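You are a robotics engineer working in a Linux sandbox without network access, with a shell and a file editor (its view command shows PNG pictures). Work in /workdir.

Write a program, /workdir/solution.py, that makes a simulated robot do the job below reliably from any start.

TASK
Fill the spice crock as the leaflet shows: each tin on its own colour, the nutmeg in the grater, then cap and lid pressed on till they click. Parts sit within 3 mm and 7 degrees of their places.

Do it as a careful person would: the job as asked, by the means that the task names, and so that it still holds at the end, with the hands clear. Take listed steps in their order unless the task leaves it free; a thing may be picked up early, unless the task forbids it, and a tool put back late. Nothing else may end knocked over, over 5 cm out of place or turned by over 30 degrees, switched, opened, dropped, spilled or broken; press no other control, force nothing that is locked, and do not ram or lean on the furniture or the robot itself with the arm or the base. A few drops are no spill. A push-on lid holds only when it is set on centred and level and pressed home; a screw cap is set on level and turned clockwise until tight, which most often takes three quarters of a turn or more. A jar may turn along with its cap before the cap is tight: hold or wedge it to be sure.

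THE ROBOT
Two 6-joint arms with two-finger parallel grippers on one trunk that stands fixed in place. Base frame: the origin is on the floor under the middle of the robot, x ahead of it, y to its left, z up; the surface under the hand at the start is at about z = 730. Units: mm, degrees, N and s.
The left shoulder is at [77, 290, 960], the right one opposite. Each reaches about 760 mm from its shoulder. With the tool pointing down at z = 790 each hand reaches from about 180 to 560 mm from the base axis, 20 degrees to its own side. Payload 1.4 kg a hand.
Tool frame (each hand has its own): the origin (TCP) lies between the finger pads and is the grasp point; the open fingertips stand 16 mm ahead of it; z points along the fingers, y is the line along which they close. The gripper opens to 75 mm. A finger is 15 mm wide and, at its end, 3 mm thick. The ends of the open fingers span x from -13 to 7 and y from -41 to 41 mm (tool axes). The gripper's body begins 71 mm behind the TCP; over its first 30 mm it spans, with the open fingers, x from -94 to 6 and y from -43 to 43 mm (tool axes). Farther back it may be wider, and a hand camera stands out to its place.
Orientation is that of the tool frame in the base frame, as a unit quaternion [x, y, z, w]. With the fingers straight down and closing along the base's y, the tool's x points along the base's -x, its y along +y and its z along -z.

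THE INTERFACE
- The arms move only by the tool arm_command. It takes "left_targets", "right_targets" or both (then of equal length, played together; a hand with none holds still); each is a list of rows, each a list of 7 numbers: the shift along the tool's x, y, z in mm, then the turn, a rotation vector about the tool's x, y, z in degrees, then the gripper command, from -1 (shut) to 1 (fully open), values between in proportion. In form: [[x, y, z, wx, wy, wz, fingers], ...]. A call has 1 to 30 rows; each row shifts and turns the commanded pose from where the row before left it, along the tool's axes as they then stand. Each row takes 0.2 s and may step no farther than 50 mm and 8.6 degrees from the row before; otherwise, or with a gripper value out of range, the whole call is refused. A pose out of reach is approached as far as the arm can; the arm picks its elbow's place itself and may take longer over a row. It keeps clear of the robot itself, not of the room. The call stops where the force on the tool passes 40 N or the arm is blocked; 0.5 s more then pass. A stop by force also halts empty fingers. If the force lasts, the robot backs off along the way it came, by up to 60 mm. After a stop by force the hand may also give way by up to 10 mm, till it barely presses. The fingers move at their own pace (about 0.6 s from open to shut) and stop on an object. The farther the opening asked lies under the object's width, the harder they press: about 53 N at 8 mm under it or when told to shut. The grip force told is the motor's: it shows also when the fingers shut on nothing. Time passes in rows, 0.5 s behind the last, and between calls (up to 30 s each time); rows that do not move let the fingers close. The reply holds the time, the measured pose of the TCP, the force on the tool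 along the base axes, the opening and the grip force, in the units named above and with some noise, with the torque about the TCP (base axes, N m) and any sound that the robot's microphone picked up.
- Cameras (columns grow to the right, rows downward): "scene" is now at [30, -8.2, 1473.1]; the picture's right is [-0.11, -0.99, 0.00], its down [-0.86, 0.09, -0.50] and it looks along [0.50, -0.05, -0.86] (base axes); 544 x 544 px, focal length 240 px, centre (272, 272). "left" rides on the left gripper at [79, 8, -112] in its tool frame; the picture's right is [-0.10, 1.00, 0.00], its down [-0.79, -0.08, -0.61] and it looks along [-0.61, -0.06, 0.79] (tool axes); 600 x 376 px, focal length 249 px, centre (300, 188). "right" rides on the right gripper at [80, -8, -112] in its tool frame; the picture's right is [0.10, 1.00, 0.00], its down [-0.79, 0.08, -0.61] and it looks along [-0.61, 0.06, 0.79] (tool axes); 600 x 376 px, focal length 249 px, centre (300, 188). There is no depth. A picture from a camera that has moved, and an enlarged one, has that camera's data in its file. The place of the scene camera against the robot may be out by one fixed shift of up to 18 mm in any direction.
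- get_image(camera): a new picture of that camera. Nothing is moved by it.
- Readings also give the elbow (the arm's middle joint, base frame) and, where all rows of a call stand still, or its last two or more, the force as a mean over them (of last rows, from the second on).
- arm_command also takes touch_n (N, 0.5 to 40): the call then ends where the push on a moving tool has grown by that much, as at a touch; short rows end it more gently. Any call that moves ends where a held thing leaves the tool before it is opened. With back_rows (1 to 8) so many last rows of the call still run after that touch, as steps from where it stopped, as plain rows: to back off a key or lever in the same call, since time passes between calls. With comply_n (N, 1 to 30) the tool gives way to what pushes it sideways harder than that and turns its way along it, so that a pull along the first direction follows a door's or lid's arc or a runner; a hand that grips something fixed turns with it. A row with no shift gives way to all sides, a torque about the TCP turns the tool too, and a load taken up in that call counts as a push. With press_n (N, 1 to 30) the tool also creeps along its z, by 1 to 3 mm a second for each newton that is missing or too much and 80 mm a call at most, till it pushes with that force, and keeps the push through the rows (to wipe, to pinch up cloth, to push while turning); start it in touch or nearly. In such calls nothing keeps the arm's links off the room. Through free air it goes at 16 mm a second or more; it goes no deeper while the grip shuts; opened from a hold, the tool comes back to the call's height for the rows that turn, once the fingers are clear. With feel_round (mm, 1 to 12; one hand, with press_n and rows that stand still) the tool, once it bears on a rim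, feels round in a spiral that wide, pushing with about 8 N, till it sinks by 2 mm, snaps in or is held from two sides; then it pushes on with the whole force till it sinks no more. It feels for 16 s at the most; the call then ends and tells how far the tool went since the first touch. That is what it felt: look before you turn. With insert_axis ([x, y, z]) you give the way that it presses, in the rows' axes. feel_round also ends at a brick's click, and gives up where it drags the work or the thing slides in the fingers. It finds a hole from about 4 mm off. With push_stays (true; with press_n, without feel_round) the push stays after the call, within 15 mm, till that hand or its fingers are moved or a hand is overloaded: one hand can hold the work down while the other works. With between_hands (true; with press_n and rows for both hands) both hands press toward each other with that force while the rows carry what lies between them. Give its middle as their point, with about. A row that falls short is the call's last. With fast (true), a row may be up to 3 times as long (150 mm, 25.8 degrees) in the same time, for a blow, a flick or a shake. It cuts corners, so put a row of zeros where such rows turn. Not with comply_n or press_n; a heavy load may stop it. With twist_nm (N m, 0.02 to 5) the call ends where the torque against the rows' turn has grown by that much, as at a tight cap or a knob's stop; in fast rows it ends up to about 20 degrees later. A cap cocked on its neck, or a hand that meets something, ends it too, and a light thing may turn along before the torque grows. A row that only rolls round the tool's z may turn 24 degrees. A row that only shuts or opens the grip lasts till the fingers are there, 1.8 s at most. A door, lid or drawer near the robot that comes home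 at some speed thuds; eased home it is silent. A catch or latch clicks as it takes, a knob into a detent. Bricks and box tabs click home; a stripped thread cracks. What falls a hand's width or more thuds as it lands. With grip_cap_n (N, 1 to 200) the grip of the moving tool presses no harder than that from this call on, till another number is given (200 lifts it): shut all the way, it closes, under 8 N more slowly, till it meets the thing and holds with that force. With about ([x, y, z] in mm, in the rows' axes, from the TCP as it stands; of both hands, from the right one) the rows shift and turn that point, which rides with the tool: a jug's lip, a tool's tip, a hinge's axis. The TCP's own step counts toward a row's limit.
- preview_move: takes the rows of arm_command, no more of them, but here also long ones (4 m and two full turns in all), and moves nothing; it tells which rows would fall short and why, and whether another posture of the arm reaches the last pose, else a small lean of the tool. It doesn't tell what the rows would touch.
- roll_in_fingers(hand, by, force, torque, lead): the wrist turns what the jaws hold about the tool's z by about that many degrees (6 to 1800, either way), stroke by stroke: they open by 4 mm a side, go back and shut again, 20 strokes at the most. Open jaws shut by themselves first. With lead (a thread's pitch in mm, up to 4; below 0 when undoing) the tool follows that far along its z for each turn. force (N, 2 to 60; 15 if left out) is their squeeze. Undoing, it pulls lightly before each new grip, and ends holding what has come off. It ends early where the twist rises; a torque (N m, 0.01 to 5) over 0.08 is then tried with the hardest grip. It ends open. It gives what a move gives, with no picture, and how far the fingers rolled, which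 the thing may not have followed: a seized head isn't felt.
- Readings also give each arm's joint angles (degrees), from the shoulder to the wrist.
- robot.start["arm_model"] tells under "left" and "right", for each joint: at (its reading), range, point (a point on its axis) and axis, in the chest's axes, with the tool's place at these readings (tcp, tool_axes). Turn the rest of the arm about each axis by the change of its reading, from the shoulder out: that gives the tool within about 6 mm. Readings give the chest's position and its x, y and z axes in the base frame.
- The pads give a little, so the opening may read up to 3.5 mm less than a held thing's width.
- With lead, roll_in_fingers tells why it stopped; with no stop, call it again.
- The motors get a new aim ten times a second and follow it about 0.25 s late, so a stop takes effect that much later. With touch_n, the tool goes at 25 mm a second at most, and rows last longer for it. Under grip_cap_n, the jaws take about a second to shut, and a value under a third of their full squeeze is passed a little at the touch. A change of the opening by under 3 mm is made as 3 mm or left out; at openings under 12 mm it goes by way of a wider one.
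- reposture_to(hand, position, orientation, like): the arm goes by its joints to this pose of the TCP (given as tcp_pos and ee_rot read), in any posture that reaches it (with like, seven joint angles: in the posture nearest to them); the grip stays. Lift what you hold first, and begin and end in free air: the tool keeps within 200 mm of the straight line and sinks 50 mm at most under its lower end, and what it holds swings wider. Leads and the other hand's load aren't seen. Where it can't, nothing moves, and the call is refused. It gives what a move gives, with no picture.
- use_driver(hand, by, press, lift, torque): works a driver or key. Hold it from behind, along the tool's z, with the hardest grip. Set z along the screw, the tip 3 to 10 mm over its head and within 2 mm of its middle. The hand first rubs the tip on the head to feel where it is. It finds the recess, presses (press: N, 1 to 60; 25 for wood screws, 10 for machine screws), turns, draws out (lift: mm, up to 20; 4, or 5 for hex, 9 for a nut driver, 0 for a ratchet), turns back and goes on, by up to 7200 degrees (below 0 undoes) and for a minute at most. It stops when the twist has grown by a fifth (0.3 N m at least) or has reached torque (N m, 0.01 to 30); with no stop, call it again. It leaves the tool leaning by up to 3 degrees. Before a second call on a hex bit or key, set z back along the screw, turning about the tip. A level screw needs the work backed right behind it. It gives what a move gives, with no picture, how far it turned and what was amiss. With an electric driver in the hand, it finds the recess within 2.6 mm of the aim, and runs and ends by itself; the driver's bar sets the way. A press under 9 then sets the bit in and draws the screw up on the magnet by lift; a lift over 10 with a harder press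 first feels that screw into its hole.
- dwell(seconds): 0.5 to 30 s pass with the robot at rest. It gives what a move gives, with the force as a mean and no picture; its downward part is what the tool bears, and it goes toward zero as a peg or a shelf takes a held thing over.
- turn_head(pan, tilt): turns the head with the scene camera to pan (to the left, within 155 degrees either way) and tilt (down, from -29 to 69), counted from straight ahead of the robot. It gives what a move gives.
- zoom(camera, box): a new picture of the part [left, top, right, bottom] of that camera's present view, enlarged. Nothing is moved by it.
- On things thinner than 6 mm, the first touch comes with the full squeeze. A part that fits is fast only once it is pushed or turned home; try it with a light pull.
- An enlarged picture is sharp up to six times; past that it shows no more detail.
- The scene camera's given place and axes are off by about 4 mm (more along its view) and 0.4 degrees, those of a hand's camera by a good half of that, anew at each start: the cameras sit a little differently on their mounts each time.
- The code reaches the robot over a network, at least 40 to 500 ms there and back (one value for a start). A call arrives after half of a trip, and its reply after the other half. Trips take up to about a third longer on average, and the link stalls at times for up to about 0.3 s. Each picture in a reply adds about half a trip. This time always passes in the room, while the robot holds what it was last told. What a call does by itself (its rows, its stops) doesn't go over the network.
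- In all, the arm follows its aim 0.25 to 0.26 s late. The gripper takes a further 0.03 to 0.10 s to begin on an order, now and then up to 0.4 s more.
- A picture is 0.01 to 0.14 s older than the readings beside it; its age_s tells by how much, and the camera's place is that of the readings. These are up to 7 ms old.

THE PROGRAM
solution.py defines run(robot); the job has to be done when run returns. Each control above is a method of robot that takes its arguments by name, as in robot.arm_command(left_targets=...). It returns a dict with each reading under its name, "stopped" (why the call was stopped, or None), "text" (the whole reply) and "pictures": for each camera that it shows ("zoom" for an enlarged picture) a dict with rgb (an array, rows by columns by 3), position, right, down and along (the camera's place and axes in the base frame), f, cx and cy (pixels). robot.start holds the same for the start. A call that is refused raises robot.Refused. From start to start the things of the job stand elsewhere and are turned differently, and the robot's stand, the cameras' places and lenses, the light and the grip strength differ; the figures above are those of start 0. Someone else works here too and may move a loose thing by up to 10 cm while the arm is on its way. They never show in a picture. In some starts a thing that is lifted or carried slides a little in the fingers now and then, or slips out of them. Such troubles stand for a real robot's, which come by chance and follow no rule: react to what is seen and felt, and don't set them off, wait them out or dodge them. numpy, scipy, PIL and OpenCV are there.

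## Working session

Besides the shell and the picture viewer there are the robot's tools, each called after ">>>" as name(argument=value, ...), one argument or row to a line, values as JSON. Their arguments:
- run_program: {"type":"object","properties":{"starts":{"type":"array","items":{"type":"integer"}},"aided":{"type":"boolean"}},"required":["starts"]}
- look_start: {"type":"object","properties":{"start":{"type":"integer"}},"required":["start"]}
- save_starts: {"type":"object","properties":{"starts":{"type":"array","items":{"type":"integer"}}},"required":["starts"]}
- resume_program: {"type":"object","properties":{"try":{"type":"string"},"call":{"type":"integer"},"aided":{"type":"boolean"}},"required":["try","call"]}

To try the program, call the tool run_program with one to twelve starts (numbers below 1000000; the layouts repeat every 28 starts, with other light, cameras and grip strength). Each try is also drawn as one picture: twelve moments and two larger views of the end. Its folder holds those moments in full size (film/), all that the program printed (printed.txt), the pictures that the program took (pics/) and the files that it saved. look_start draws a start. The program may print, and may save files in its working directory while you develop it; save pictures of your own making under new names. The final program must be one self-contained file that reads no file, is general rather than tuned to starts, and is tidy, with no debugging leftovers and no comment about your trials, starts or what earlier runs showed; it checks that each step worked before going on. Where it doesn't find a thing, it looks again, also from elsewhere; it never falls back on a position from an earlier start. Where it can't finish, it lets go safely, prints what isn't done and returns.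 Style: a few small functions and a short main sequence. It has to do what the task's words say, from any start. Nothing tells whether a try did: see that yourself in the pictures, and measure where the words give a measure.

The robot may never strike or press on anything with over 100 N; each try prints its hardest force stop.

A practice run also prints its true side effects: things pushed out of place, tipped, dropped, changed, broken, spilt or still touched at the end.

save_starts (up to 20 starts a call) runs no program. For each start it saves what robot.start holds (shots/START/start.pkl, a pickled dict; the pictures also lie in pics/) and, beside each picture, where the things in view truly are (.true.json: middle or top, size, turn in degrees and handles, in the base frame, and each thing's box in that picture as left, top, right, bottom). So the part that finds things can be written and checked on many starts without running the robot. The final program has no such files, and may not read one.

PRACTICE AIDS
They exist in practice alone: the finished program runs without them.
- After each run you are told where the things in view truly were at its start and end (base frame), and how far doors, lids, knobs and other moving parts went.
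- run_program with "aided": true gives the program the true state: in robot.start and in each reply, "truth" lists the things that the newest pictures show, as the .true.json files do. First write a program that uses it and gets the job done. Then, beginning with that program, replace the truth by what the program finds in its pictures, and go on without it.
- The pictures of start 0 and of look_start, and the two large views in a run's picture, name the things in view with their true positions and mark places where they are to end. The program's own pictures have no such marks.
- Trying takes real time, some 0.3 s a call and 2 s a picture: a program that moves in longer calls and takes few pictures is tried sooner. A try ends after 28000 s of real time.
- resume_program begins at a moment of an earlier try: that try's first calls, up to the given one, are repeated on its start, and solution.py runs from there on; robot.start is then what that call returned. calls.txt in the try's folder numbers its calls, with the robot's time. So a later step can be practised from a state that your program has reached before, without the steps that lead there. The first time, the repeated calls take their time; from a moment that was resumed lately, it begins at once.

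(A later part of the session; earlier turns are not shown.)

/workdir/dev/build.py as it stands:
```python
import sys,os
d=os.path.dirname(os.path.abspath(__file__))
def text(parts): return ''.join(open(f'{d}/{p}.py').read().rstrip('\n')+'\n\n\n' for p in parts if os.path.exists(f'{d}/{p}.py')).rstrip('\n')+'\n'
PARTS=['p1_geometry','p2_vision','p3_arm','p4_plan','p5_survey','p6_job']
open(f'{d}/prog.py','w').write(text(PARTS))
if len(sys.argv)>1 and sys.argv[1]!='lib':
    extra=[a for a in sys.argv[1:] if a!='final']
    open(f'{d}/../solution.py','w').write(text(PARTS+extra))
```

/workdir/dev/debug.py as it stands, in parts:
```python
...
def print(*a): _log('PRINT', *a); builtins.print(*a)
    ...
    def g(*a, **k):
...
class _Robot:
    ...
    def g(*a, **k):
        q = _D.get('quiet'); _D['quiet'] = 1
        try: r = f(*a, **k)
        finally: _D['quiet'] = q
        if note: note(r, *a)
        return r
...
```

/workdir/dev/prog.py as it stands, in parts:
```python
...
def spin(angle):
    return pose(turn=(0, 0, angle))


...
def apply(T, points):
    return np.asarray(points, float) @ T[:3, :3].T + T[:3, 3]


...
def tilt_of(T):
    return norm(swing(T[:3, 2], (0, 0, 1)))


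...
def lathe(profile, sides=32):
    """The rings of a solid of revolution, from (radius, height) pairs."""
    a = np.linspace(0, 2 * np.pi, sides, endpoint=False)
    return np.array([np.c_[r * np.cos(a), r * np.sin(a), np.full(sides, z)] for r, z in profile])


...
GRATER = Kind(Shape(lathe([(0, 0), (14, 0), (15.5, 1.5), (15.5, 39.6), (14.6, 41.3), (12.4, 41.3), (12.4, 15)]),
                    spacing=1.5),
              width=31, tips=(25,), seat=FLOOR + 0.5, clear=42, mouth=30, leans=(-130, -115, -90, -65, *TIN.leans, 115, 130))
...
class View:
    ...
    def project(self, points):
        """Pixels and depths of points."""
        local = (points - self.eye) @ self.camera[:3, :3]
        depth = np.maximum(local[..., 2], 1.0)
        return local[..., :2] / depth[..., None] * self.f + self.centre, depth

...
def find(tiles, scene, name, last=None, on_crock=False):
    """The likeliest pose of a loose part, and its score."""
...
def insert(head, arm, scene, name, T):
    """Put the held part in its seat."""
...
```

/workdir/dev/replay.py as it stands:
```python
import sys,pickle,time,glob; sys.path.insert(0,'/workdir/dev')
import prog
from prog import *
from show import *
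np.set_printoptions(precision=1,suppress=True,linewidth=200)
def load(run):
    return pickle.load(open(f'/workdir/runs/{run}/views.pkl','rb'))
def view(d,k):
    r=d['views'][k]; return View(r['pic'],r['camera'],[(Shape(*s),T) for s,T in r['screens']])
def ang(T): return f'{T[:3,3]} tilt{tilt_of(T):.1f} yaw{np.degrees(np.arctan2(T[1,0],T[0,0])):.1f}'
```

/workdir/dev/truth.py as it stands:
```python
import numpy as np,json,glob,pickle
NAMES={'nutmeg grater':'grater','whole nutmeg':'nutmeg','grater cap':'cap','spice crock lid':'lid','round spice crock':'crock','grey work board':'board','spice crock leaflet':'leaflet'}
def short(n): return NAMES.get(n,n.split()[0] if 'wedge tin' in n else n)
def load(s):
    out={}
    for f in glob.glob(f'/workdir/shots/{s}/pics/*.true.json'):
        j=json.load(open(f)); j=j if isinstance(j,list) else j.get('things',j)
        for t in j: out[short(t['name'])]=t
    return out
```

```bash
cd /workdir; cat dev/debug.py; cat dev/show.py; cat dev/ed.py; cat dev/t_survey.py; ls runs; nproc; grep -v "^ *fit" runs/019_start26/log.txt | tail -60 | cut -c1-260
```

```text
import sys, time, pickle, functools, traceback, json, os, builtins
sys.path.insert(0, '/workdir/dev')
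from truth import short
from show import draw
from PIL import Image
np.set_printoptions(precision=1, suppress=True, linewidth=220)
_LOG = open('log.txt', 'w', buffering=1); _D = dict(depth=0, views=[], truth={}, t=0, n=0, fresh={})
def _log(*a): builtins.print('  ' * _D['depth'] + ' '.join(str(x) for x in a), file=_LOG)
def print(*a): _log('PRINT', *a); builtins.print(*a)
def _p(T): return f'{T[:3,3]}'
def _ang(T): return f'tilt{tilt_of(T):.1f} yaw{np.degrees(np.arctan2(T[1,0],T[0,0])):.1f}'
def _wrap(name, before=None, after=None, owner=None):
    f = getattr(owner, name) if owner else globals()[name]
    @functools.wraps(f)
    def g(*a, **k):
        if before: _log(f'[{_D["t"]:.0f} #{_D["n"]}]', name, before(*a, **k))
        _D['depth'] += bool(before)
        try: r = f(*a, **k)
        except Trouble as e:
            if not hasattr(e, 'told'): _log('TROUBLE', e); e.told = 1
            raise
        finally: _D['depth'] -= bool(before)
        if after:
            m = after(r, *a, **k)
            if m: _log(name, '->', m)
        return r
    setattr(owner, name, g) if owner else globals().__setitem__(name, g)
class _Robot:
    def __init__(s, r): s._r, s.start, s.Refused = r, r.start, r.Refused
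    def __getattr__(s, n):
        def call(**k):
            r = getattr(s._r, n)(**k); _D['t'] = r.get('time', _D['t']); _D['n'] += 1
            if n == 'zoom': _D['fresh'] = {short(t['name']): t for t in r.get('truth') or []}
            for t in r.get('truth') or []:
                o = _D['truth'].get(short(t['name'])); _D['truth'][short(t['name'])] = t
                if o and 'centre' in t and norm(np.subtract(o['centre'], t['centre'])) > 2.5 and short(t['name']) != _D.get('part'): _log('MOVED', short(t['name']), o['centre'], t['centre'], t.get('tilt'))
            if n == 'arm_command':
                h = 'left' if 'left_targets' in k else 'right'
                extra = {a: b for a, b in r.items() if not a.startswith(('stop', 'left', 'right', 'chest', 'head')) and a not in ('time', 'text', 'pictures', 'truth')}
                opts = {a: b for a, b in k.items() if 'targets' not in a and a != 'insert_axis'}
                if r['stopped'] or extra or 'press_n' in opts: _log('CMD', _D['n'], opts, 'stopped:', (r['stopped'] or '')[:110], extra, 'F', r[h + '_force'], 'w', r[h + '_width'], r[h + '_tcp_pos'])
            return r
        return call
_view_init = View.__init__
def _init(self, picture, camera, screens=()):
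    _view_init(self, picture, camera, screens); self.rec = dict(pic=picture, camera=camera, screens=[(s.stacks, T) for s, T in screens], fits=[], n=_D['n'], seated=list(_D['scene'].seated) if 'scene' in _D else [], truth=_D['fresh'])
    self.k = len(_D['views']); _D['views'].append(self.rec)
View.__init__ = _init
def _name(shape): return next((n for n, k in KINDS.items() if k.shape is shape), 'board' if shape is BOARD else 'crock' if len(shape.stacks) > 2 else 'fingers').replace('turmeric', 'tin')
def _note(view, shape, T, score, start):
    if _D.get('quiet'): return
    _log(f'v{view.k} {_name(shape)} {score:.2f}', _p(T), _ang(T), 'moved', change_between(start, T))
    view.rec['fits'].append((_name(shape), T, score)); view.drawn = getattr(view, 'drawn', {}); view.drawn[_name(shape)] = (shape, T)
    os.makedirs('fits', exist_ok=True); Image.fromarray(draw(view, list(view.drawn.values()))).save(f'fits/v{view.k:03d}.jpg', quality=92)
def _quiet(f, note=None):
    def g(*a, **k):
        q = _D.get('quiet'); _D['quiet'] = 1
        try: r = f(*a, **k)
        finally: _D['quiet'] = q
        if note: note(r, *a)
        return r
    return g
search = _quiet(search)
locate = _quiet(locate, lambda r, view, shape, T, *a: _note(view, shape, *r, T))
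fit = _quiet(fit, lambda r, view, shape, T, *a: _note(view, shape, *r, T))
find = _quiet(find)
_filled = Scene.filled_crock
def _fc(self): _D['scene'] = self; return _filled(self)
Scene.filled_crock = _fc
def _surveyed(r, tiles, head, scene):
    old = _D.get('loose', {}); _D['loose'] = dict(scene.loose); _D['views'][tiles[0].view.k]['scene'] = (scene.board, scene.crock, scene.bays, dict(scene.loose), list(scene.seated))
    return f'v{tiles[0].view.k} ' + ' | '.join(f'{n} {v:.2f}' + (f' {_p(scene.loose[n])} {_ang(scene.loose[n])}' if n in scene.loose and (n not in old or norm((old[n] - scene.loose[n])[:3, 3]) > 5) else '') for n, v in r.items() if n not in old or n not in scene.loose or v < .4 or norm((old[n] - scene.loose[n])[:3, 3]) > 5)
_wrap('survey', None, _surveyed)
def _lean(G): return f'lean {np.degrees(np.arctan2(-G[2,0], -G[2,2])):.0f}'
def _q(arm, T): q, s = joints(arm.side, arm.as_read(T)); return f'q{np.round(q).astype(int)} s{s:.0f}'
def _planned(r, arms, scene, name):
    _D['part'] = name
    return f'{name} {r[0].name} {_lean(r[1])} pick {_q(r[0], scene.loose[name] @ r[1])} put {_p(r[2][0])} {_q(r[0], r[2][0] @ r[1])} final {r[3]}'
_wrap('plan', None, _planned)
_wrap('insert', lambda head, arm, scene, name, *a: f'{arm.name} {name}')
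_wrap('lower', None, lambda r, arm, name, seat: f'{r} {name} {change_between(seat, arm.part)[:5]}')
_wrap('stays_in', None, lambda r, head, view, scene, name: f'{name} {r} {_true(name)}')
for _n in ('pick', 'set_down', 'let_go'): _wrap(_n, lambda arm, scene, name, *a: f'{arm.name} {name}')
_wrap('calibrate', lambda head, arm, scene: arm.name, lambda r, head, arm, scene: f'offset {_p(arm.offset)} twist {turn_of(arm.twist)} mount {(arm.mount - arm.given_mount)[:3,3]}')
_wrap('reach', None, lambda r, arm, T, *a, **k: f'off {change_between(T, arm.tool)}', Arm)
_wrap('set_fingers', None, lambda r, arm, o, **k: None if o else f'w {arm.width}', Arm)
def _true(name):
    t = _D['truth']
    if name not in t or 'crock' not in t: return ''
    d = np.subtract(t[name]['centre'], t['crock']['centre'])
    if name in TINS: return f'true r{norm(d[:2]):.1f} z{t[name]["centre"][2]} t{t[name]["tilt"]}'
    return f'true {d[:2]} z{t[name]["centre"][2]} t{t[name]["tilt"]}'
def _lined(r, head, arm, scene, name):
    _D['seat'] = r; return f'{change_between(r, arm.part)[:5]} {_true(name)}'
_wrap('line_up', None, _lined)
for _n in ('press', 'bend'): _wrap(_n, None, lambda r, arm, *a, **k: f'at {change_between(_D["seat"], arm.part)[:5]} F{arm.force}' if arm.held is not None and 'seat' in _D and norm((_D['seat'] - arm.part)[:3, 3]) < 50 else None, Arm)
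_run = run
def run(robot):
    t0 = time.time()
    try: _run(_Robot(robot))
    except Exception: _log(traceback.format_exc()[-700:]); print(traceback.format_exc()[-100:])
    _log('END', _D['scene'].seated if 'scene' in _D else '')
    _log('END', _D['t'], 'real', time.time() - t0, 'cpu', time.process_time())
    pickle.dump(dict(views=_D['views'], truth=_D['truth'], bays=_D['scene'].bays), open('views.pkl', 'wb'))
import numpy as np,cv2
from mont import mont
def draw(view,things,scale=1,crop=None):
    im=cv2.resize(view.rgb,None,fx=scale,fy=scale,interpolation=cv2.INTER_CUBIC).copy()
    cols=[(0,255,255),(255,0,255),(0,255,0),(255,0,0)]
    allp=[]
    for k,(shape,T) in enumerate(things):
        px=view.edges(shape,T)[0]; allp.append(px)
        for p in np.round((px+0.5)*scale-0.5).astype(int):
            if 0<=p[0]<im.shape[1] and 0<=p[1]<im.shape[0]: im[p[1],p[0]]=cols[k%4]; im[p[1],min(p[0]+1,im.shape[1]-1)]=cols[k%4]
    if crop:
        c=((view.project(things[0][1][:3,3])[0]+.5)*scale).astype(int); im=np.pad(im,((crop,crop),(crop,crop),(0,0)))
        c=np.clip(c,0,np.array(im.shape[1::-1])-2*crop); im=im[c[1]:c[1]+2*crop,c[0]:c[0]+2*crop]
    return np.ascontiguousarray(im)
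def sub(p,*pairs):
    p='/workdir/dev/'+p+'.py'; s=open(p).read()
    for a,b in zip(pairs[::2],pairs[1::2]):
        assert s.count(a)==1,(p,a,s.count(a)); s=s.replace(a,b)
    open(p,'w').write(s)
import sys,pickle,time,glob; sys.path.insert(0,'/workdir/dev')
import prog
from prog import *
from show import *
import truth
np.set_printoptions(precision=1,suppress=True,linewidth=200)
class FakeHead:
    def __init__(s,pics): s.pics=list(pics[:5]); s.mid=pics[3]
    def look(s,*a):
        p=s.pics.pop(0) if s.pics else s.mid; return View(p,camera_pose(p))
def cases():
    for f in sorted(glob.glob('/workdir/runs/*/head.pkl')):
        n=int(f.split('start')[1].split('/')[0]); yield f.split('/')[-2],n%28,(lambda f=f:pickle.load(open(f,'rb'))['pics'])
    for f in sorted(glob.glob('/workdir/runs/*/views.pkl')):
        if int(f.split('/')[-2][:3])<12: continue
        n=int(f.split('start')[1].split('/')[0]); yield f.split('/')[-2],n%28,(lambda f=f:[v['pic'] for v in pickle.load(open(f,'rb'))['views'][:5]])
def centre(name,T):
    c=KINDS[name].shape.corners; return apply(T,(c.min(0)+c.max(0))/2)
def true_place(scene,tr,n): return np.array(tr[n]['centre'])+scene.crock[:3,3]-np.r_[tr['crock']['centre'][:2],742]
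def report(scene,tr,names):
    out=[]
    for n in names:
        if n not in scene.loose: out.append(n+' MISSING'); continue
        if n not in tr: out.append(f'({n} {scene.loose[n][:2,3].round()})'); continue
        T=scene.loose[n]; e=centre(n,T)-true_place(scene,tr,n); dt=tilt_of(T)-tr[n]['tilt']*(n!='nutmeg')
        dy=(np.degrees(np.arctan2(T[1,0],T[0,0]))-tr[n]['yaw']+180)%360-180 if n in TINS and tr[n]['tilt']<45 else 0
        if norm(e)>9 or abs(dt)>6 or abs(dy)>6: out.append(f'{n} {e} dt{dt:.0f}/{tr[n]["tilt"]} dy{dy:.0f}')
    return out
def one(case):
    name,layout,pics=next(c for c in cases() if c[0]==case)
    head=FakeHead(pics()); t=time.time(); sc=Scene(); scores={}
    find_board(head,sc)
    sure=survey(tiles_of(head,sc),head,sc)
    pickle.dump((sc.board,sc.crock,sc.bays,sc.loose),open(f'/tmp/scene_{name}.pkl','wb'))
    return f'{name} L{layout} {time.time()-t:.0f}s {"" if [(sc.bays[n]-sc.bays["bay"])%360 for n in TINS]==[45,0,315,270,225,180,135,90] else sc.bays} {report(sc,truth.load(layout),KINDS)} '+' '.join(f'{n[:3]}{v:.2f}' for n,v in sure.items() if v<.5)
if __name__=='__main__':
    from multiprocessing import Pool
    names=[c[0] for c in cases() if len(sys.argv)<2 or any(a in c[0] for a in sys.argv[1:])]
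    with Pool(2) as p:
        for r in p.imap(one,names): print(r,flush=True)
002_start1
004_start0
005_start0
006_start1
006_start14
006_start15
006_start2
006_start4
006_start5
007_start0
008_start0
009_start0
009_start2
010_start0
011_start0
012_start0
012_start1
012_start14
012_start2
013_start0
013_start1
013_start14
013_start2
014_start14
015_start14
016_start14
017_start31
017_start32
017_start33
017_start34
017_start35
017_start36
017_start37
017_start38
017_start39
017_start40
017_start41
017_start43
018_start0
018_start14
018_start2
018_start3
019_start16
019_start17
019_start18
019_start19
019_start20
019_start21
019_start22
019_start23
019_start24
019_start25
019_start26
019_start27
2
  CMD 171 {'press_n': 6} stopped:  {} F [-7.4, 4.6, 9.1] w 29.4 [464.1, -8.1, 813.4]
  press -> at [ 5.3 -0.9 19.  -0.2 -1.6] F[-4.7  2.   7. ]
  CMD 172 {'press_n': 6, 'feel_round': 4} stopped: stopped in row 12 (left hand): it sank and bears again, or is held from two sides; the commanded pose is now t {'the left tool went since the first touch': [0.5, -0.8, -18.5]} F [-3.9, 2.8, 1.7] w 29.4 [464.0,
  press -> at [ 7.1 -3.5  2.7 -1.  -4.3] F[-2.7  1.1  6.4]
  lower -> True grater [ 7.1 -3.5  2.7 -1.  -4.3]
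v79 crock 0.66 [482.2  -6.7 741.6] tilt0.3 yaw-0.6 moved [-0. -0.  0. -0. -0. -0.]
v80 crock 0.68 [482.2  -6.7 741.6] tilt0.2 yaw-0.3 moved [-0.  0.  0.  0. -0. -0.]
v80 grater 0.49 [482.2  -7.6 748.3] tilt1.8 yaw-0.4 moved [ 0.  -0.9  0.1 -1.3  0.9 -0.1]
stays_in -> grater True true [0. 0.] z771.0 t0
survey -> v81 
TROUBLE no grasp takes the nutmeg to its seat
PRINT Looking again: no grasp takes the nutmeg to its seat.
v84 crock 0.67 [482.2  -6.7 741.6] tilt0.3 yaw-0.5 moved [-0.   0.   0.  -0.  -0.  -0.1]
v85 crock 0.68 [482.2  -6.7 741.6] tilt0.2 yaw-0.3 moved [-0.  0.  0.  0. -0. -0.]
survey -> v86 
TROUBLE no grasp takes the nutmeg to its seat
PRINT Looking again: no grasp takes the nutmeg to its seat.
v89 crock 0.67 [482.2  -6.7 741.6] tilt0.3 yaw-0.6 moved [-0.   0.   0.  -0.  -0.  -0.1]
v90 crock 0.68 [482.2  -6.7 741.6] tilt0.2 yaw-0.3 moved [-0.  0.  0.  0. -0.  0.]
survey -> v91 
TROUBLE no grasp takes the nutmeg to its seat
PRINT Looking again: no grasp takes the nutmeg to its seat.
v94 crock 0.67 [482.2  -6.7 741.6] tilt0.3 yaw-0.5 moved [-0.   0.   0.  -0.  -0.  -0.1]
v95 crock 0.68 [482.2  -6.7 741.6] tilt0.2 yaw-0.3 moved [-0.  0.  0.  0. -0. -0.]
survey -> v96 
TROUBLE no grasp takes the nutmeg to its seat
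PRINT Looking again: no grasp takes the nutmeg to its seat.
v99 crock 0.67 [482.2  -6.7 741.6] tilt0.3 yaw-0.5 moved [-0.  -0.   0.  -0.  -0.  -0.1]
v100 crock 0.68 [482.2  -6.7 741.6] tilt0.2 yaw-0.3 moved [-0.  0.  0.  0. -0. -0.]
survey -> v101 
TROUBLE no grasp takes the nutmeg to its seat
PRINT Looking again: no grasp takes the nutmeg to its seat.
v104 crock 0.67 [482.2  -6.7 741.6] tilt0.3 yaw-0.5 moved [-0. -0.  0. -0. -0. -0.]
v105 crock 0.68 [482.2  -6.7 741.6] tilt0.2 yaw-0.3 moved [-0.  0.  0.  0. -0. -0.]
survey -> v106 
TROUBLE no grasp takes the nutmeg to its seat
PRINT Looking again: no grasp takes the nutmeg to its seat.
v109 crock 0.67 [482.2  -6.7 741.6] tilt0.3 yaw-0.5 moved [-0.   0.   0.  -0.  -0.  -0.1]
v110 crock 0.68 [482.2  -6.7 741.6] tilt0.2 yaw-0.3 moved [-0.  0.  0.  0. -0.  0.]
survey -> v111 
TROUBLE no grasp takes the nutmeg to its seat
PRINT Looking again: no grasp takes the nutmeg to its seat.
v114 crock 0.67 [482.2  -6.7 741.6] tilt0.3 yaw-0.5 moved [-0.   0.   0.  -0.  -0.  -0.1]
v115 crock 0.68 [482.2  -6.7 741.6] tilt0.2 yaw-0.3 moved [-0.  0.  0. -0. -0. -0.]
survey -> v116 
TROUBLE no grasp takes the nutmeg to its seat
PRINT Looking again: no grasp takes the nutmeg to its seat.
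v119 crock 0.67 [482.2  -6.7 741.6] tilt0.3 yaw-0.5 moved [-0.   0.   0.  -0.  -0.  -0.1]
v120 crock 0.68 [482.2  -6.7 741.6] tilt0.2 yaw-0.3 moved [-0.  0.  0.  0. -0. -0.]
survey -> v121 
TROUBLE no grasp takes the nutmeg to its seat
PRINT Looking again: no grasp takes the nutmeg to its seat.
v124 crock 0.67 [482.2  -6.7 741.6] tilt0.3 yaw-0.6 moved [-0.   0.   0.  -0.  -0.  -0.1]
v125 crock 0.68 [482.2  -6.7 741.6] tilt0.2 yaw-0.3 moved [-0.  0.  0. -0. -0. -0.]
survey -> v126 
TROUBLE no grasp takes the nutmeg to its seat
PRINT Looking again: no grasp takes the nutmeg to its seat.
PRINT Stopped: the same step fails again and again. Not in place: nutmeg, cap, turmeric, bay, ginger, paprika, cloves, juniper, mace, sumac, lid.
END ['grater']
END 482.3 real 1223.6585063934326 cpu 178.675341778
```

```bash
cd /workdir; grep -v "^ *fit" runs/019_start26/log.txt | head -150 | cut -c1-330
```

```text
v1 crock 0.71 [479.   -5.2 741.6] tilt0.2 yaw0.0 moved [ 0.2  0.1 -2.  -0.3  0.1 -0. ]
v0 board 0.65 [481.8  -6.5 741.6] tilt0.0 yaw0.1 moved [ 0.2 -0.1 -0.  -0.   0.  -0. ]
[10 #6] calibrate left
  v2 fingers 0.46 [448.1  14.5 881.4] tilt165.7 yaw143.1 moved [ 1.9 -0.5 -1.8 -0.   0.   0. ]
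  v3 crock 0.68 [473.5 -10.2 745.4] tilt0.8 yaw2.0 moved [-5.6 -5.1  3.8  0.6 -0.8  2. ]
  v4 crock 0.68 [479.1  -5.1 741.6] tilt0.3 yaw-0.3 moved [-0.   0.   0.  -0.  -0.  -0.1]
  v5 crock 0.71 [479.   -5.2 741.6] tilt0.3 yaw-0.0 moved [-0. -0.  0. -0. -0.  0.]
calibrate -> offset [ 8.5  7.3 -3.7] twist [1.4 0.3 1.7] mount [ 1.4 -0.8 -2.2]
[28 #12] calibrate right
  v6 fingers 0.41 [447.2 -22.6 880.1] tilt165.5 yaw-144.0 moved [ 0.2  0.  -2.4  0.   0.   0. ]
  v7 crock 0.58 [469.5 -20.3 741.9] tilt2.3 yaw-0.6 moved [ -9.5 -15.2   0.3  -1.3   1.6  -0.6]
  v8 crock 0.68 [479.1  -5.1 741.6] tilt0.3 yaw-0.3 moved [-0.   0.   0.  -0.  -0.  -0.1]
  v9 crock 0.71 [479.   -5.2 741.6] tilt0.3 yaw-0.0 moved [-0. -0.  0. -0. -0.  0.]
calibrate -> offset [ 5.6 11.7 -1.1] twist [-0.2 -2.1 -0.6] mount [-0.4  0.2 -2.4]
v10 crock 0.68 [479.1  -5.1 741.6] tilt0.3 yaw-0.3 moved [-0.  0.  0. -0. -0. -0.]
v11 crock 0.71 [479.   -5.2 741.6] tilt0.3 yaw-0.0 moved [-0.  0.  0.  0. -0.  0.]
survey -> v12 lid 0.56 [480.7 215.7 743.4] tilt1.0 yaw-0.9 | turmeric 0.74 [ 531.3 -164.   742. ] tilt0.6 yaw170.2 | bay 0.63 [ 335.5 -230.8  729.7] tilt0.2 yaw-138.1 | paprika 0.53 [ 397.1 -319.8  741.8] tilt0.2 yaw81.2 | juniper 0.60 [ 531.8 -433.3  741.8] tilt0.4 yaw-170.0 | sumac 0.65 [ 365.8 -466.4  739.1] tilt14.8 yaw-112.
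plan -> grater left lean -90 pick q[ 28  58 105  50  -1  33] s316 put [329.1 -82.3 747.7] q[-56  35  61  30   2  -6] s446 final False
[45 #23] pick left grater
  v15 grater 0.45 [362.3 471.7 746. ] tilt89.0 yaw-159.2 moved [-5.1  3.9 -1.6  0.2  4.7  1.7]
plan -> grater left lean 85 pick q[25 49 89 36  4 28] s367 put [429.6 333.7 757.7] q[ 18  49  86  34  -5 -68] s377 final False
[73 #25] pick left grater
  v16 grater 0.50 [323.9 475.5 748.3] tilt90.3 yaw-99.2 moved [ 2.7 -0.1  1.7 -2.9 -0.4  0.6]
  v17 grater 0.44 [323.2 477.  747.2] tilt90.7 yaw-105.7 moved [-0.7  1.5 -1.1 -0.3  0.5 -0.3]
  reach -> off [-1.   0.7  0.8  0.3 -0.2 -0.1]
  set_fingers -> w 29.9
  v18 grater 0.47 [337.6 478.3 768.4] tilt90.8 yaw-102.8 moved [ 0.7  0.6 -0.6 -2.2  0.1  0.1]
[90 #34] set_down left grater
  v19 grater 0.46 [431.1 335.6 781.3] tilt89.7 yaw167.1 moved [-0.4  0.2 -0.2  0.6  2.3 -0.6]
  CMD 39 {'press_n': 3} stopped:  {} F [-1.2, -0.4, 1.8] w 29.8 [423.7, 354.3, 777.7]
v20 crock 0.68 [479.1  -5.1 741.6] tilt0.3 yaw-0.3 moved [-0.   0.   0.  -0.  -0.  -0.1]
v21 crock 0.70 [479.   -5.2 741.6] tilt0.3 yaw-0.0 moved [-0.  0.  0. -0. -0.  0.]
survey -> v22 grater 0.66 [424.3 366.1 759.7] tilt93.9 yaw92.0
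plan -> grater left lean -90 pick q[  9  55  95  39   4 -81] s349 put [445.  339.1 759.7] q[ 5 54 93 43 -2 49] s354 final False
[117 #47] pick left grater
  MOVED lid [476.0, 210.0, 775.0] [494.0, 188.0, 775.0] 0
  v25 grater 0.55 [431.9 370.3 756.9] tilt93.8 yaw99.7 moved [ 7.6  4.2 -2.8 -0.   0.7 -2.6]
  v26 grater 0.53 [431.1 368.  756.6] tilt93.0 yaw101.2 moved [-0.8 -2.3 -0.2 -0.9 -0.  -0.4]
  reach -> off [-0.4  0.3  0.6  0.1  0.1 -0.4]
  set_fingers -> w 29.6
  v27 grater 0.42 [432.2 353.4 775.8] tilt94.0 yaw76.2 moved [ 0.2  0.7 -1.6  1.  -1.6 -1. ]
[146 #56] set_down left grater
  v28 grater 0.49 [444.3 340.9 786.1] tilt94.7 yaw-42.7 moved [ 0.1 -0.1  0.  -0.5  0.2 -0. ]
  CMD 61 {'press_n': 3} stopped:  {} F [-1.2, 0.8, 1.3] w 29.6 [414.1, 351.7, 779.6]
v29 crock 0.68 [479.1  -5.1 741.6] tilt0.3 yaw-0.3 moved [-0.   0.   0.  -0.  -0.  -0.1]
v30 crock 0.70 [479.   -5.2 741.6] tilt0.3 yaw-0.0 moved [-0.  0.  0.  0. -0. -0.]
survey -> v31 lid 0.59 [499.9 193.7 742.8] tilt0.7 yaw-2.0 | grater 0.53 [415.6 361.6 757. ] tilt89.1 yaw-44.1
plan -> grater left lean 85 pick q[-2 47 82 33  4 43] s390 put [430.8 333.6 757. ] q[ 17  50  88  35  -3 -73] s372 final False
[172 #69] pick left grater
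  v34 grater 0.52 [414.9 367.1 760.5] tilt89.8 yaw31.2 moved [-0.8  5.5  3.4  1.1 -0.1  0.4]
  v35 grater 0.48 [415.  367.4 758.1] tilt89.4 yaw11.2 moved [ 0.2  0.4 -2.3 -0.3 -0.3  0. ]
  reach -> off [ 0.2  0.1 -0.7  0.2  0.4 -0. ]
  set_fingers -> w 29.9
  v36 grater 0.44 [426.7 357.8 776.3] tilt90.6 yaw58.3 moved [ 1.3 -2.9 -4.3  1.8  0.2  0.2]
[210 #78] set_down left grater
  v37 grater 0.55 [431.9 328.6 785. ] tilt87.5 yaw101.4 moved [-0.9 -1.8  4.5  0.3  0.   0.6]
  CMD 83 {'press_n': 3} stopped:  {} F [0.8, -0.2, 0.8] w 29.9 [420.9, 355.2, 776.2]
v38 crock 0.68 [479.1  -5.1 741.6] tilt0.3 yaw-0.3 moved [-0.  0.  0. -0. -0. -0.]
v39 crock 0.70 [479.   -5.2 741.6] tilt0.3 yaw-0.0 moved [-0.  0.  0.  0. -0.  0.]
survey -> v40 grater 0.66 [428.8 367.1 759.5] tilt93.6 yaw92.2
plan -> grater left lean -115 pick q[ 21  45  86  32 -19 -70] s379 put [323.7 311.7 747.6] q[ 15  56 111  41 -16 -53] s294 final False
[237 #91] pick left grater
  v43 grater 0.53 [433.2 367.9 757.3] tilt92.2 yaw63.6 moved [ 4.4  0.8 -2.2 -1.5 -1.1 -1.2]
plan -> grater left lean 48 pick q[ 29  31  69  16 -34 -55] s426 put [479.   -5.1 748.2] q[-41  51  96  92  15 -15] s345 final True
[254 #93] pick left grater
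  v44 grater 0.53 [431.5 327.  757.3] tilt89.7 yaw14.9 moved [-1.5  0.4  1.5 -1.9  0.  -0.3]
v45 crock 0.68 [479.1  -5.1 741.6] tilt0.3 yaw-0.3 moved [-0.   0.1  0.  -0.  -0.  -0.1]
v46 crock 0.70 [479.   -5.2 741.6] tilt0.3 yaw-0.0 moved [-0.  0.  0.  0. -0.  0.]
survey -> v47 
plan -> grater left lean 85 pick q[-6 55 98 45  7 82] s339 put [316.6 393.5 746.3] q[ 36  59 109  44  -4 -56] s301 final False
[266 #101] pick left grater
  v50 grater 0.62 [429.7 374.6 763.3] tilt91.6 yaw160.3 moved [ 0.   6.8  5.9 -0.3  5.5 -1.2]
  v51 grater 0.55 [430.2 375.4 760.3] tilt91.6 yaw156.5 moved [ 0.5  0.8 -3.   0.  -0.7  0. ]
  reach -> off [ 0.6  0.2 -0.6  0.1 -0.2 -0. ]
  set_fingers -> w 29.6
  v52 grater 0.60 [432.  359.6 783.1] tilt91.9 yaw155.1 moved [ 0.3 -3.4 -1.2  0.4  0.2  0.3]
[296 #112] set_down left grater
  v53 grater 0.52 [316.9 390.4 770. ] tilt91.2 yaw-131.5 moved [-0.   0.  -0.1  0.  -0.  -0.2]
  CMD 117 {'press_n': 3} stopped:  {} F [0.1, -0.8, 2.4] w 29.6 [308.0, 414.9, 763.2]
v54 crock 0.68 [479.1  -5.1 741.6] tilt0.3 yaw-0.2 moved [-0.   0.   0.  -0.  -0.  -0.1]
v55 crock 0.70 [479.   -5.2 741.6] tilt0.3 yaw-0.0 moved [-0.  0.  0.  0. -0.  0.]
survey -> v56 grater 0.51 [320.2 386.8 746.8] tilt91.0 yaw-133.3
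plan -> grater left lean 48 pick q[ 46  32  81  14 -27 -38] s392 put [479.   -5.1 748.2] q[-41  51  96  92  15 -15] s345 final True
[322 #125] pick left grater
  v59 grater 0.56 [321.5 388.4 746.7] tilt91.0 yaw-67.1 moved [ 1.3  1.7 -0.1  0.1 -1.4  0.9]
  v60 grater 0.46 [321.2 389.9 746.4] tilt90.7 yaw-144.5 moved [-0.2  1.4 -0.3  0.2  1.4  0.2]
  TROUBLE the left arm falls short
PRINT Looking again: the left arm falls short.
v61 crock 0.68 [479.1  -5.1 741.6] tilt0.3 yaw-0.2 moved [-0.  0.  0. -0. -0. -0.]
v62 crock 0.71 [479.   -5.2 741.6] tilt0.3 yaw-0.0 moved [-0.  0.  0. -0. -0.  0.]
survey -> v63 grater 0.55 [315.1 389.2 747.7] tilt90.2 yaw-25.3
plan -> grater left lean 48 pick q[ 49  36  87  19 -28 -39] s375 put [479.   -5.1 748.2] q[-41  51  96  91  15 -15] s345 final True
[366 #139] pick left grater
  v66 grater 0.54 [316.8 391.4 746.7] tilt90.7 yaw-10.4 moved [ 1.8  2.2 -0.9 -0.3 -2.   0.1]
  v67 grater 0.48 [316.  392.4 746.5] tilt90.7 yaw-16.3 moved [-0.8  1.  -0.2 -0.1  0.6 -0.2]
  TROUBLE the left arm falls short
PRINT Looking again: the left arm falls short.
v68 crock 0.68 [479.1  -5.1 741.6] tilt0.3 yaw-0.2 moved [-0.  0.  0. -0. -0. -0.]
v69 crock 0.70 [479.   -5.2 741.6] tilt0.3 yaw-0.0 moved [-0. -0.  0.  0. -0.  0.]
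survey -> v70 
plan -> grater left lean 48 pick q[ 51  38  92  24 -31 -41] s359 put [479.   -5.1 748.2] q[-41  51  96  92  15 -15] s345 final True
[411 #153] pick left grater
  v73 grater 0.54 [317.9 391.3 746.5] tilt90.8 yaw-7.0 moved [ 1.4  2.9 -0.6 -0.3 -0.1  1. ]
  v74 grater 0.47 [317.6 392.  746.1] tilt90.6 yaw-7.6 moved [-0.4  0.8 -0.4  0.1  0.7  0. ]
  reach -> off [-0.2  0.1  0.8  0.3 -0.2 -0.1]
  set_fingers -> w 29.4
  v75 grater 0.49 [318.3 407.1 764.1] tilt89.2 yaw26.2 moved [-1.2 -2.8 -2.4  1.  -1.3 -2. ]
[442 #162] insert left grater
  v76 grater 0.60 [469.3  -7.  798. ] tilt4.6 yaw-23.2 moved [-0.3  0.2 -0.8  2.1  3.6 -0.5]
  v76 crock 0.56 [479.8  -8.8 742.2] tilt1.0 yaw-0.2 moved [ 0.8 -3.6  0.6 -0.6 -0.7 -0.2]
  v77 grater 0.59 [478.3  -9.4 784.8] tilt0.8 yaw-22.5 moved [ 0.2 -0.  -0.1  0.1 -0.1  0.9]
  v77 crock 0.44 [481.3  -6.  742. ] tilt0.8 yaw-2.0 moved [ 1.5  2.8 -0.2  0.1  0.2 -1.8]
  v78 grater 0.59 [480.5  -5.2 784.4] tilt0.9 yaw-23.6 moved [-0.3  0.1  0.  -0.   0.  -1. ]
  v78 crock 0.45 [481.1  -6.4 741.4] tilt0.9 yaw0.3 moved [-0.2 -0.3 -0.6 -0.1 -0.   2.3]
  line_up -> [-0.6  1.1 36.3  0.1 -0.1] true [1. 0.] z807.0 t4
  CMD 171 {'press_n': 6} stopped:  {} F [-7.4, 4.6, 9.1] w 29.4 [464.1, -8.1, 813.4]
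  press -> at [ 5.3 -0.9 19.  -0.2 -1.6] F[-4.7  2.   7. ]
  CMD 172 {'press_n': 6, 'feel_round': 4} stopped: stopped in row 12 (left hand): it sank and bears again, or is held from two sides; the commanded pose is now t {'the left tool went since the first touch': [0.5, -0.8, -18.5]} F [-3.9, 2.8, 1.7] w 29.4 [464.0, -9.8, 796.3]
  press -> at [ 7.1 -3.5  2.7 -1.  -4.3] F[-2.7  1.1  6.4]
  lower -> True grater [ 7.1 -3.5  2.7 -1.  -4.3]
v79 crock 0.66 [482.2  -6.7 741.6] tilt0.3 yaw-0.6 moved [-0. -0.  0. -0. -0. -0.]
v80 crock 0.68 [482.2  -6.7 741.6] tilt0.2 yaw-0.3 moved [-0.  0.  0.  0. -0. -0.]
v80 grater 0.49 [482.2  -7.6 748.3] tilt1.8 yaw-0.4 moved [ 0.  -0.9  0.1 -1.3  0.9 -0.1]
stays_in -> grater True true [0. 0.] z771.0 t0
survey -> v81 
TROUBLE no grasp takes the nutmeg to its seat
PRINT Looking again: no grasp takes the nutmeg to its seat.
v84 crock 0.67 [482.2  -6.7 741.6] tilt0.3 yaw-0.5 moved [-0.   0.   0.  -0.  -0.  -0.1]
v85 crock 0.68 [482.2  -6.7 741.6] tilt0.2 yaw-0.3 moved [-0.  0.  0.  0. -0. -0.]
survey -> v86 
TROUBLE no grasp takes the nutmeg to its seat
PRINT Looking again: no grasp takes the nutmeg to its seat.
v89 crock 0.67 [482.2  -6.7 741.6] tilt0.3 yaw-0.6 moved [-0.   0.   0.  -0.  -0.  -0.1]
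v90 crock 0.68 [482.2  -6.7 741.6] tilt0.2 yaw-0.3 moved [-0.  0.  0.  0. -0.  0.]
survey -> v91 
TROUBLE no grasp takes the nutmeg to its seat
PRINT Looking again: no grasp takes the nutmeg to its seat.
v94 crock 0.67 [482.2  -6.7 741.6] tilt0.3 yaw-0.5 moved [-0.   0.   0.  -0.  -0.  -0.1]
v95 crock 0.68 [482.2  -6.7 741.6] tilt0.2 yaw-0.3 moved [-0.  0.  0.  0. -0. -0.]
survey -> v96 
TROUBLE no grasp takes the nutmeg to its seat
PRINT Looking again: no grasp takes the nutmeg to its seat.
v99 crock 0.67 [482.2  -6.7 741.6] tilt0.3 yaw-0.5 moved [-0.  -0.   0.  -0.  -0.  -0.1]
v100 crock 0.68 [482.2  -6.7 741.6] tilt0.2 yaw-0.3 moved [-0.  0.  0.  0. -0. -0.]
survey -> v101 
TROUBLE no grasp takes the nutmeg to its seat
PRINT Looking again: no grasp takes the nutmeg to its seat.
v104 crock 0.67 [482.2  -6.7 741.6] tilt0.3 yaw-0.5 moved [-0. -0.  0. -0. -0. -0.]
v105 crock 0.68 [482.2  -6.7 741.6] tilt0.2 yaw-0.3 moved [-0.  0.  0.  0. -0. -0.]
survey -> v106 
```

```bash
cd /workdir; ls runs/019_start26 runs/019_start26/film; python3 - <<'E'
import sys; sys.path.insert(0,'dev')
from replay import *
d=load('019_start26')
for k,v in enumerate(d['views']):
    if 'scene' in v and k in (2,81,86) or ('scene' in v and k<12):
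        b,c,bays,loose,seated=v['scene']
        print(k,ang(b),ang(c)); 
        for n,T in loose.items(): print('  ',n,ang(T), d['truth'].get(n,{}).get('centre'), d['truth'].get(n,{}).get('tilt'))
E
```

```text
runs/019_start26:
calls.txt
film
film.png
fits
log.txt
pics
printed.txt
solution.py
views.pkl

runs/019_start26/film:
00_0s.png
01_28s.png
02_50s.png
03_90s.png
04_110s.png
05_154s.png
06_200s.png
07_255s.png
08_304s.png
09_392s.png
10_460s.png
11_560s.png
81 [481.8  -6.5 741.6] tilt0.0 yaw0.1 [482.2  -6.7 741.6] tilt0.2 yaw-0.3
   lid [500.5 193.9 741.9] tilt0.7 yaw-3.3 [495.0, 188.0, 775.0] 0
   turmeric [ 530.3 -163.8  743.9] tilt1.2 yaw170.1 [527.0, -171.0, 764.0] 0
   bay [ 333.1 -229.   735.5] tilt0.4 yaw-138.2 [330.0, -235.0, 752.0] 0
   paprika [ 397.1 -319.8  741.9] tilt0.3 yaw81.1 [389.0, -328.0, 764.0] 0
   juniper [ 530.5 -432.3  743.7] tilt0.6 yaw-170.2 [527.0, -438.0, 764.0] 0
   sumac [ 364.4 -464.7  741.8] tilt14.6 yaw-112.3 [354.0, -469.0, 761.0] 15
   mace [ 528.5 -255.4  745.1] tilt0.9 yaw135.0 [525.0, -264.0, 764.0] 0
   ginger [ 530.  -340.9  744.3] tilt2.1 yaw-150.1 [526.0, -346.0, 764.0] 0
   cloves [ 430.9 -163.8  745.8] tilt0.3 yaw160.1 [428.0, -172.0, 764.0] 0
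   cap [550.7 407.2 739. ] tilt2.3 yaw0.9 [543.0, 401.0, 749.0] 0
   nutmeg [443.2 454.8 737.5] tilt0.1 yaw3.2 [436.0, 448.0, 752.0] 0
86 [481.8  -6.5 741.6] tilt0.0 yaw0.1 [482.2  -6.7 741.6] tilt0.2 yaw-0.3
   lid [500.6 193.9 741.9] tilt0.8 yaw-3.1 [495.0, 188.0, 775.0] 0
   turmeric [ 530.2 -163.8  744. ] tilt1.2 yaw170.1 [527.0, -171.0, 764.0] 0
   bay [ 333.  -229.   735.6] tilt0.4 yaw-138.2 [330.0, -235.0, 752.0] 0
   paprika [ 397.3 -320.   741.4] tilt0.7 yaw81.1 [389.0, -328.0, 764.0] 0
   juniper [ 530.4 -432.2  743.9] tilt0.6 yaw-170.1 [527.0, -438.0, 764.0] 0
   sumac [ 364.4 -464.6  741.9] tilt14.6 yaw-112.2 [354.0, -469.0, 761.0] 15
   mace [ 528.3 -255.4  745.2] tilt0.8 yaw134.9 [525.0, -264.0, 764.0] 0
   ginger [ 530.  -341.   744.3] tilt2.1 yaw-150.1 [526.0, -346.0, 764.0] 0
   cloves [ 430.8 -163.7  745.9] tilt0.4 yaw160.1 [428.0, -172.0, 764.0] 0
   cap [550.9 407.4 738.6] tilt2.3 yaw1.0 [543.0, 401.0, 749.0] 0
   nutmeg [443.4 455.2 737. ] tilt0.1 yaw3.5 [436.0, 448.0, 752.0] 0
```

```bash
cd /workdir
python3 dev/build.py lib; python3 - <<'E'
import sys; sys.path.insert(0,'dev')
from replay import *
from PIL import Image
ims=[]
def crop(v,T,size=200):
    p=v.project(apply(T,GRATER.shape.corners))[0]; c=(p.min(0)+p.max(0))/2; h=np.ptp(p,axis=0).max()*0.7
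    M=np.array([[size/2/h,0,size/2-c[0]*size/2/h],[0,size/2/h,size/2-c[1]*size/2/h]])
    im=cv2.warpAffine(v.rgb,M,(size,size),flags=cv2.INTER_CUBIC)
    q=v.project(apply(T,[(0,0,0),(0,0,41)]))[0]@M[:,:2].T+M[:,2]
    cv2.circle(im,tuple(q[1].astype(int)),3,(255,0,0),-1)
    return im
for run in ('019_start25','019_start26'):
    d=load(run)
    for k,r in enumerate(d['views']):
        for n,T,s in r['fits']:
            if n=='grater' and tilt_of(T)>45:
                im=crop(view(d,k),T); cv2.putText(im,f'{run[-2:]} v{k}',(2,12),0,.45,(0,255,0)); ims.append(im)
        if 'scene' in r and 'grater' in r['scene'][3]:
            T=r['scene'][3]['grater']
            for kk in (k,k+1,k+2):
                v=view(d,kk); p=v.project(T[:3,3])[0]
                if (abs(p/v.size-.5)<.45).all():
                    im=crop(v,T); cv2.putText(im,f'{run[-2:]} H{kk}',(2,12),0,.45,(0,255,0)); ims.append(im); break
print(len(ims))
ims+=[np.zeros_like(ims[0])]*(-len(ims)%8)
Image.fromarray(np.vstack([np.hstack(ims[i:i+8]) for i in range(0,len(ims),8)])).save('/tmp/g.png')
E
```

```text
44
```

View /tmp/g.png

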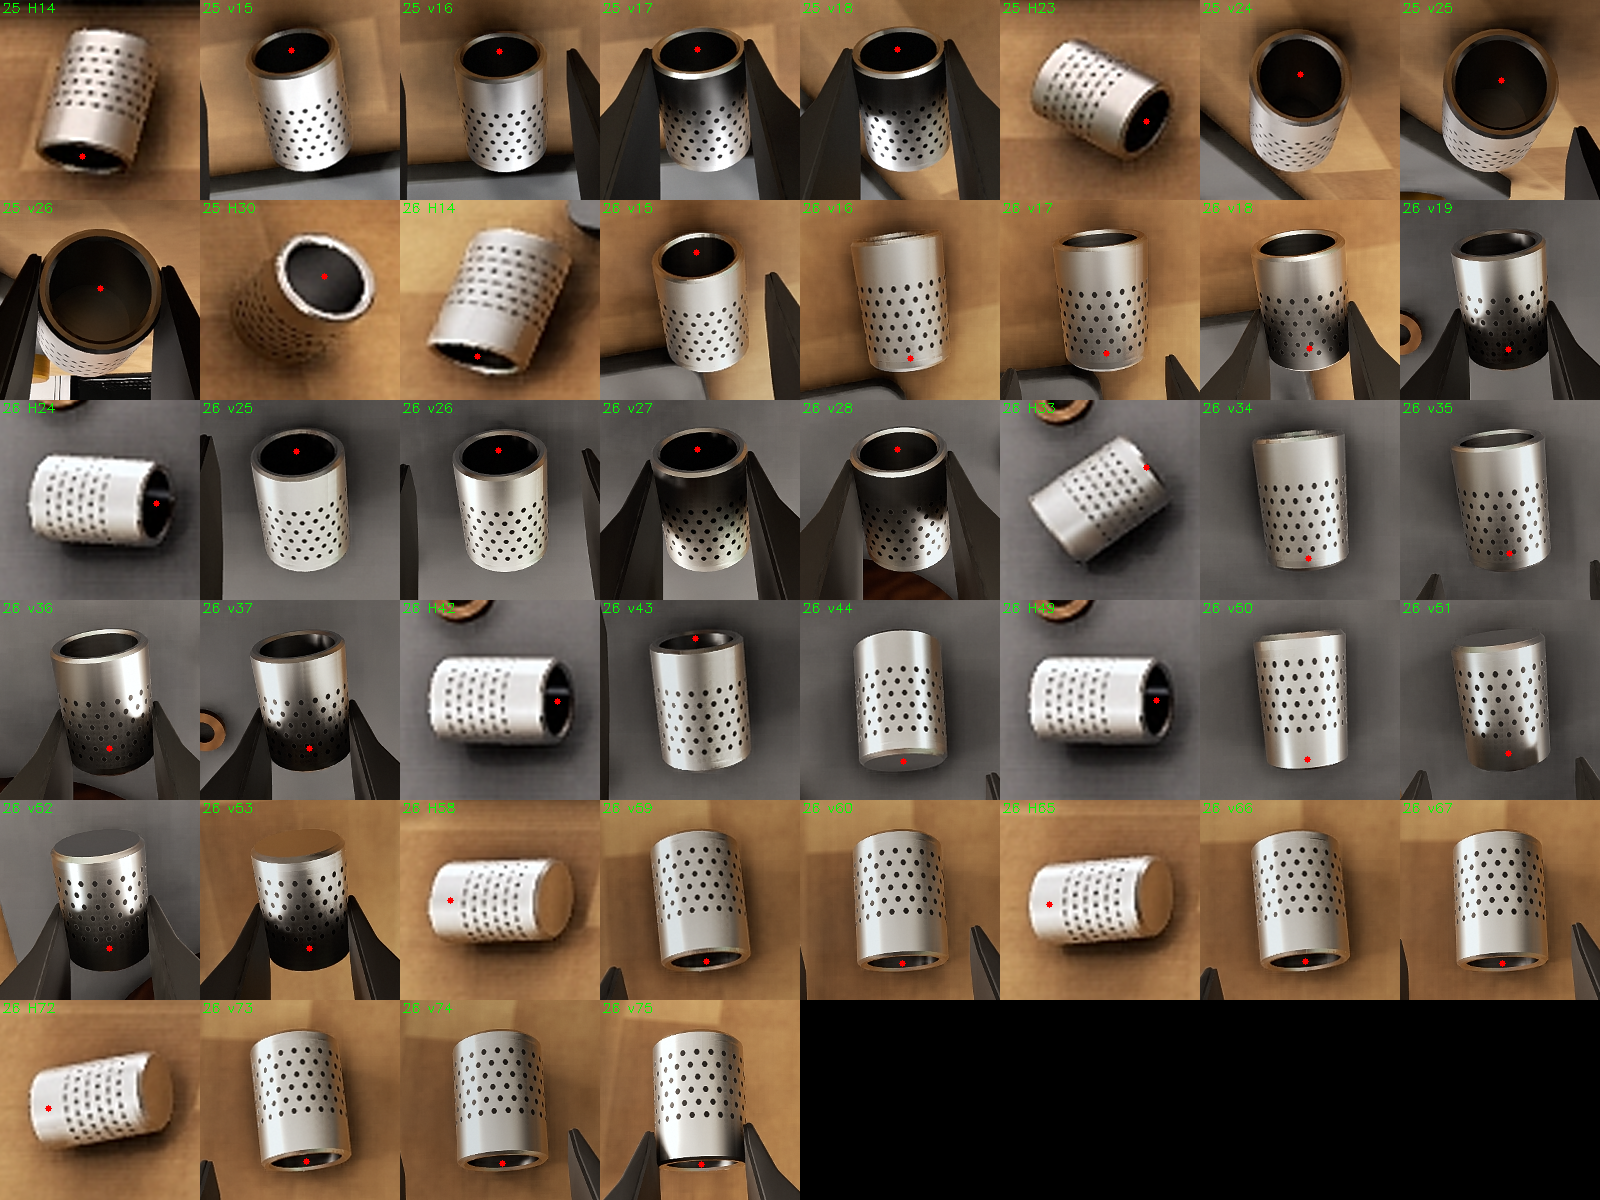

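```bash
cd /workdir; python3 - <<'E'
import sys; sys.path.insert(0,'dev')
from replay import *
def cue(view,T):
    height = GRATER.shape.corners[:, 2].max()
    x, y, _ = apply(inv(T), view.eye)
    side = lathe([(15.5, z) for z in np.linspace(4, height - 4, 67)], 160)[:, :40]
    pixels = view.project(apply(T @ spin(np.degrees(np.arctan2(y, x)) - 45), side))[0]
    light = cv2.remap(view.rgb.mean(2,dtype=np.float32), pixels.astype(np.float32), None, cv2.INTER_LINEAR)
    holes = cv2.morphologyEx(light, cv2.MORPH_BLACKHAT, np.ones((7, 1))).mean(1)
    return holes[5:22].mean(), holes[-22:-5].mean()
for run in ('019_start25','019_start26'):
    d=load(run); out=[]
    for k,r in enumerate(d['views']):
        for n,T,s in r['fits']:
            if n=='grater' and tilt_of(T)>45:
                a,b=cue(view(d,k),T); out.append(f'v{k} {a:.1f}/{b:.1f}')
        if 'scene' in r and 'grater' in r['scene'][3]:
            T=r['scene'][3]['grater']
            for kk in (k,k+1,k+2):
                v=view(d,kk); p=v.project(T[:3,3])[0]
                if (abs(p/v.size-.5)<.45).all():
                    a,b=cue(v,T); out.append(f'H{kk} {a:.1f}/{b:.1f}'); break
    print(run,' | '.join(out))
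E
ls /tmp/scene_*; sed -n 1,40p runs/019_start26/calls.txt | cut -c1-200 | head -5; sed -n 128,136p runs/019_start26/calls.txt | cut -c1-400
```

```text
019_start25 H14 19.0/8.7 | v15 19.8/8.3 | v16 19.0/7.6 | v17 19.9/3.6 | v18 17.9/2.1 | H23 19.7/8.3 | v24 13.5/5.9 | v25 13.6/4.9 | v26 6.5/0.3 | H30 3.0/2.9
019_start26 H14 18.3/6.7 | v15 19.0/7.5 | v16 7.9/17.6 | v17 7.6/10.2 | v18 5.6/6.6 | v19 5.9/2.6 | H24 21.7/5.9 | v25 22.4/8.6 | v26 25.2/9.7 | v27 21.3/2.1 | v28 13.1/1.5 | H33 7.7/18.3 | v34 8.0/16.3 | v35 6.5/11.6 | v36 2.4/4.6 | v37 6.0/2.6 | H42 24.3/5.7 | v43 20.0/8.2 | v44 10.8/20.5 | H49 23.5/8.2 | v50 20.5/9.4 | v51 18.4/4.5 | v52 16.8/1.4 | v53 15.5/1.2 | H58 23.2/9.7 | v59 16.7/7.4 | v60 16.9/8.1 | H65 23.8/10.7 | v66 16.9/7.5 | v67 16.9/7.5 | H72 25.4/10.3 | v73 17.3/8.3 | v74 14.5/7.5 | v75 17.1/9.7
/tmp/scene_012_start0.pkl
/tmp/scene_012_start1.pkl
/tmp/scene_012_start14.pkl
/tmp/scene_012_start2.pkl
/tmp/scene_013_start0.pkl
/tmp/scene_013_start1.pkl
/tmp/scene_013_start14.pkl
/tmp/scene_013_start2.pkl
/tmp/scene_017_start31.pkl
/tmp/scene_017_start32.pkl
/tmp/scene_017_start33.pkl
/tmp/scene_017_start34.pkl
/tmp/scene_017_start35.pkl
/tmp/scene_017_start36.pkl
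/tmp/scene_017_start37.pkl
/tmp/scene_017_start38.pkl
/tmp/scene_017_start39.pkl
/tmp/scene_017_start40.pkl
/tmp/scene_017_start41.pkl
/tmp/scene_017_start43.pkl
1 5.3 s arm_command
2 8.2 s arm_command
3 9.7 s turn_head
4 10.1 s get_image
5 10.7 s zoom
128 349.8 s arm_command
129 350.2 s zoom
130 354.1 s arm_command
131 355.2 s arm_command
132 356.3 s arm_command
133 363.4 s arm_command
134 366.5 s arm_command
135 366.9 s zoom
136 368.3 s zoom
```

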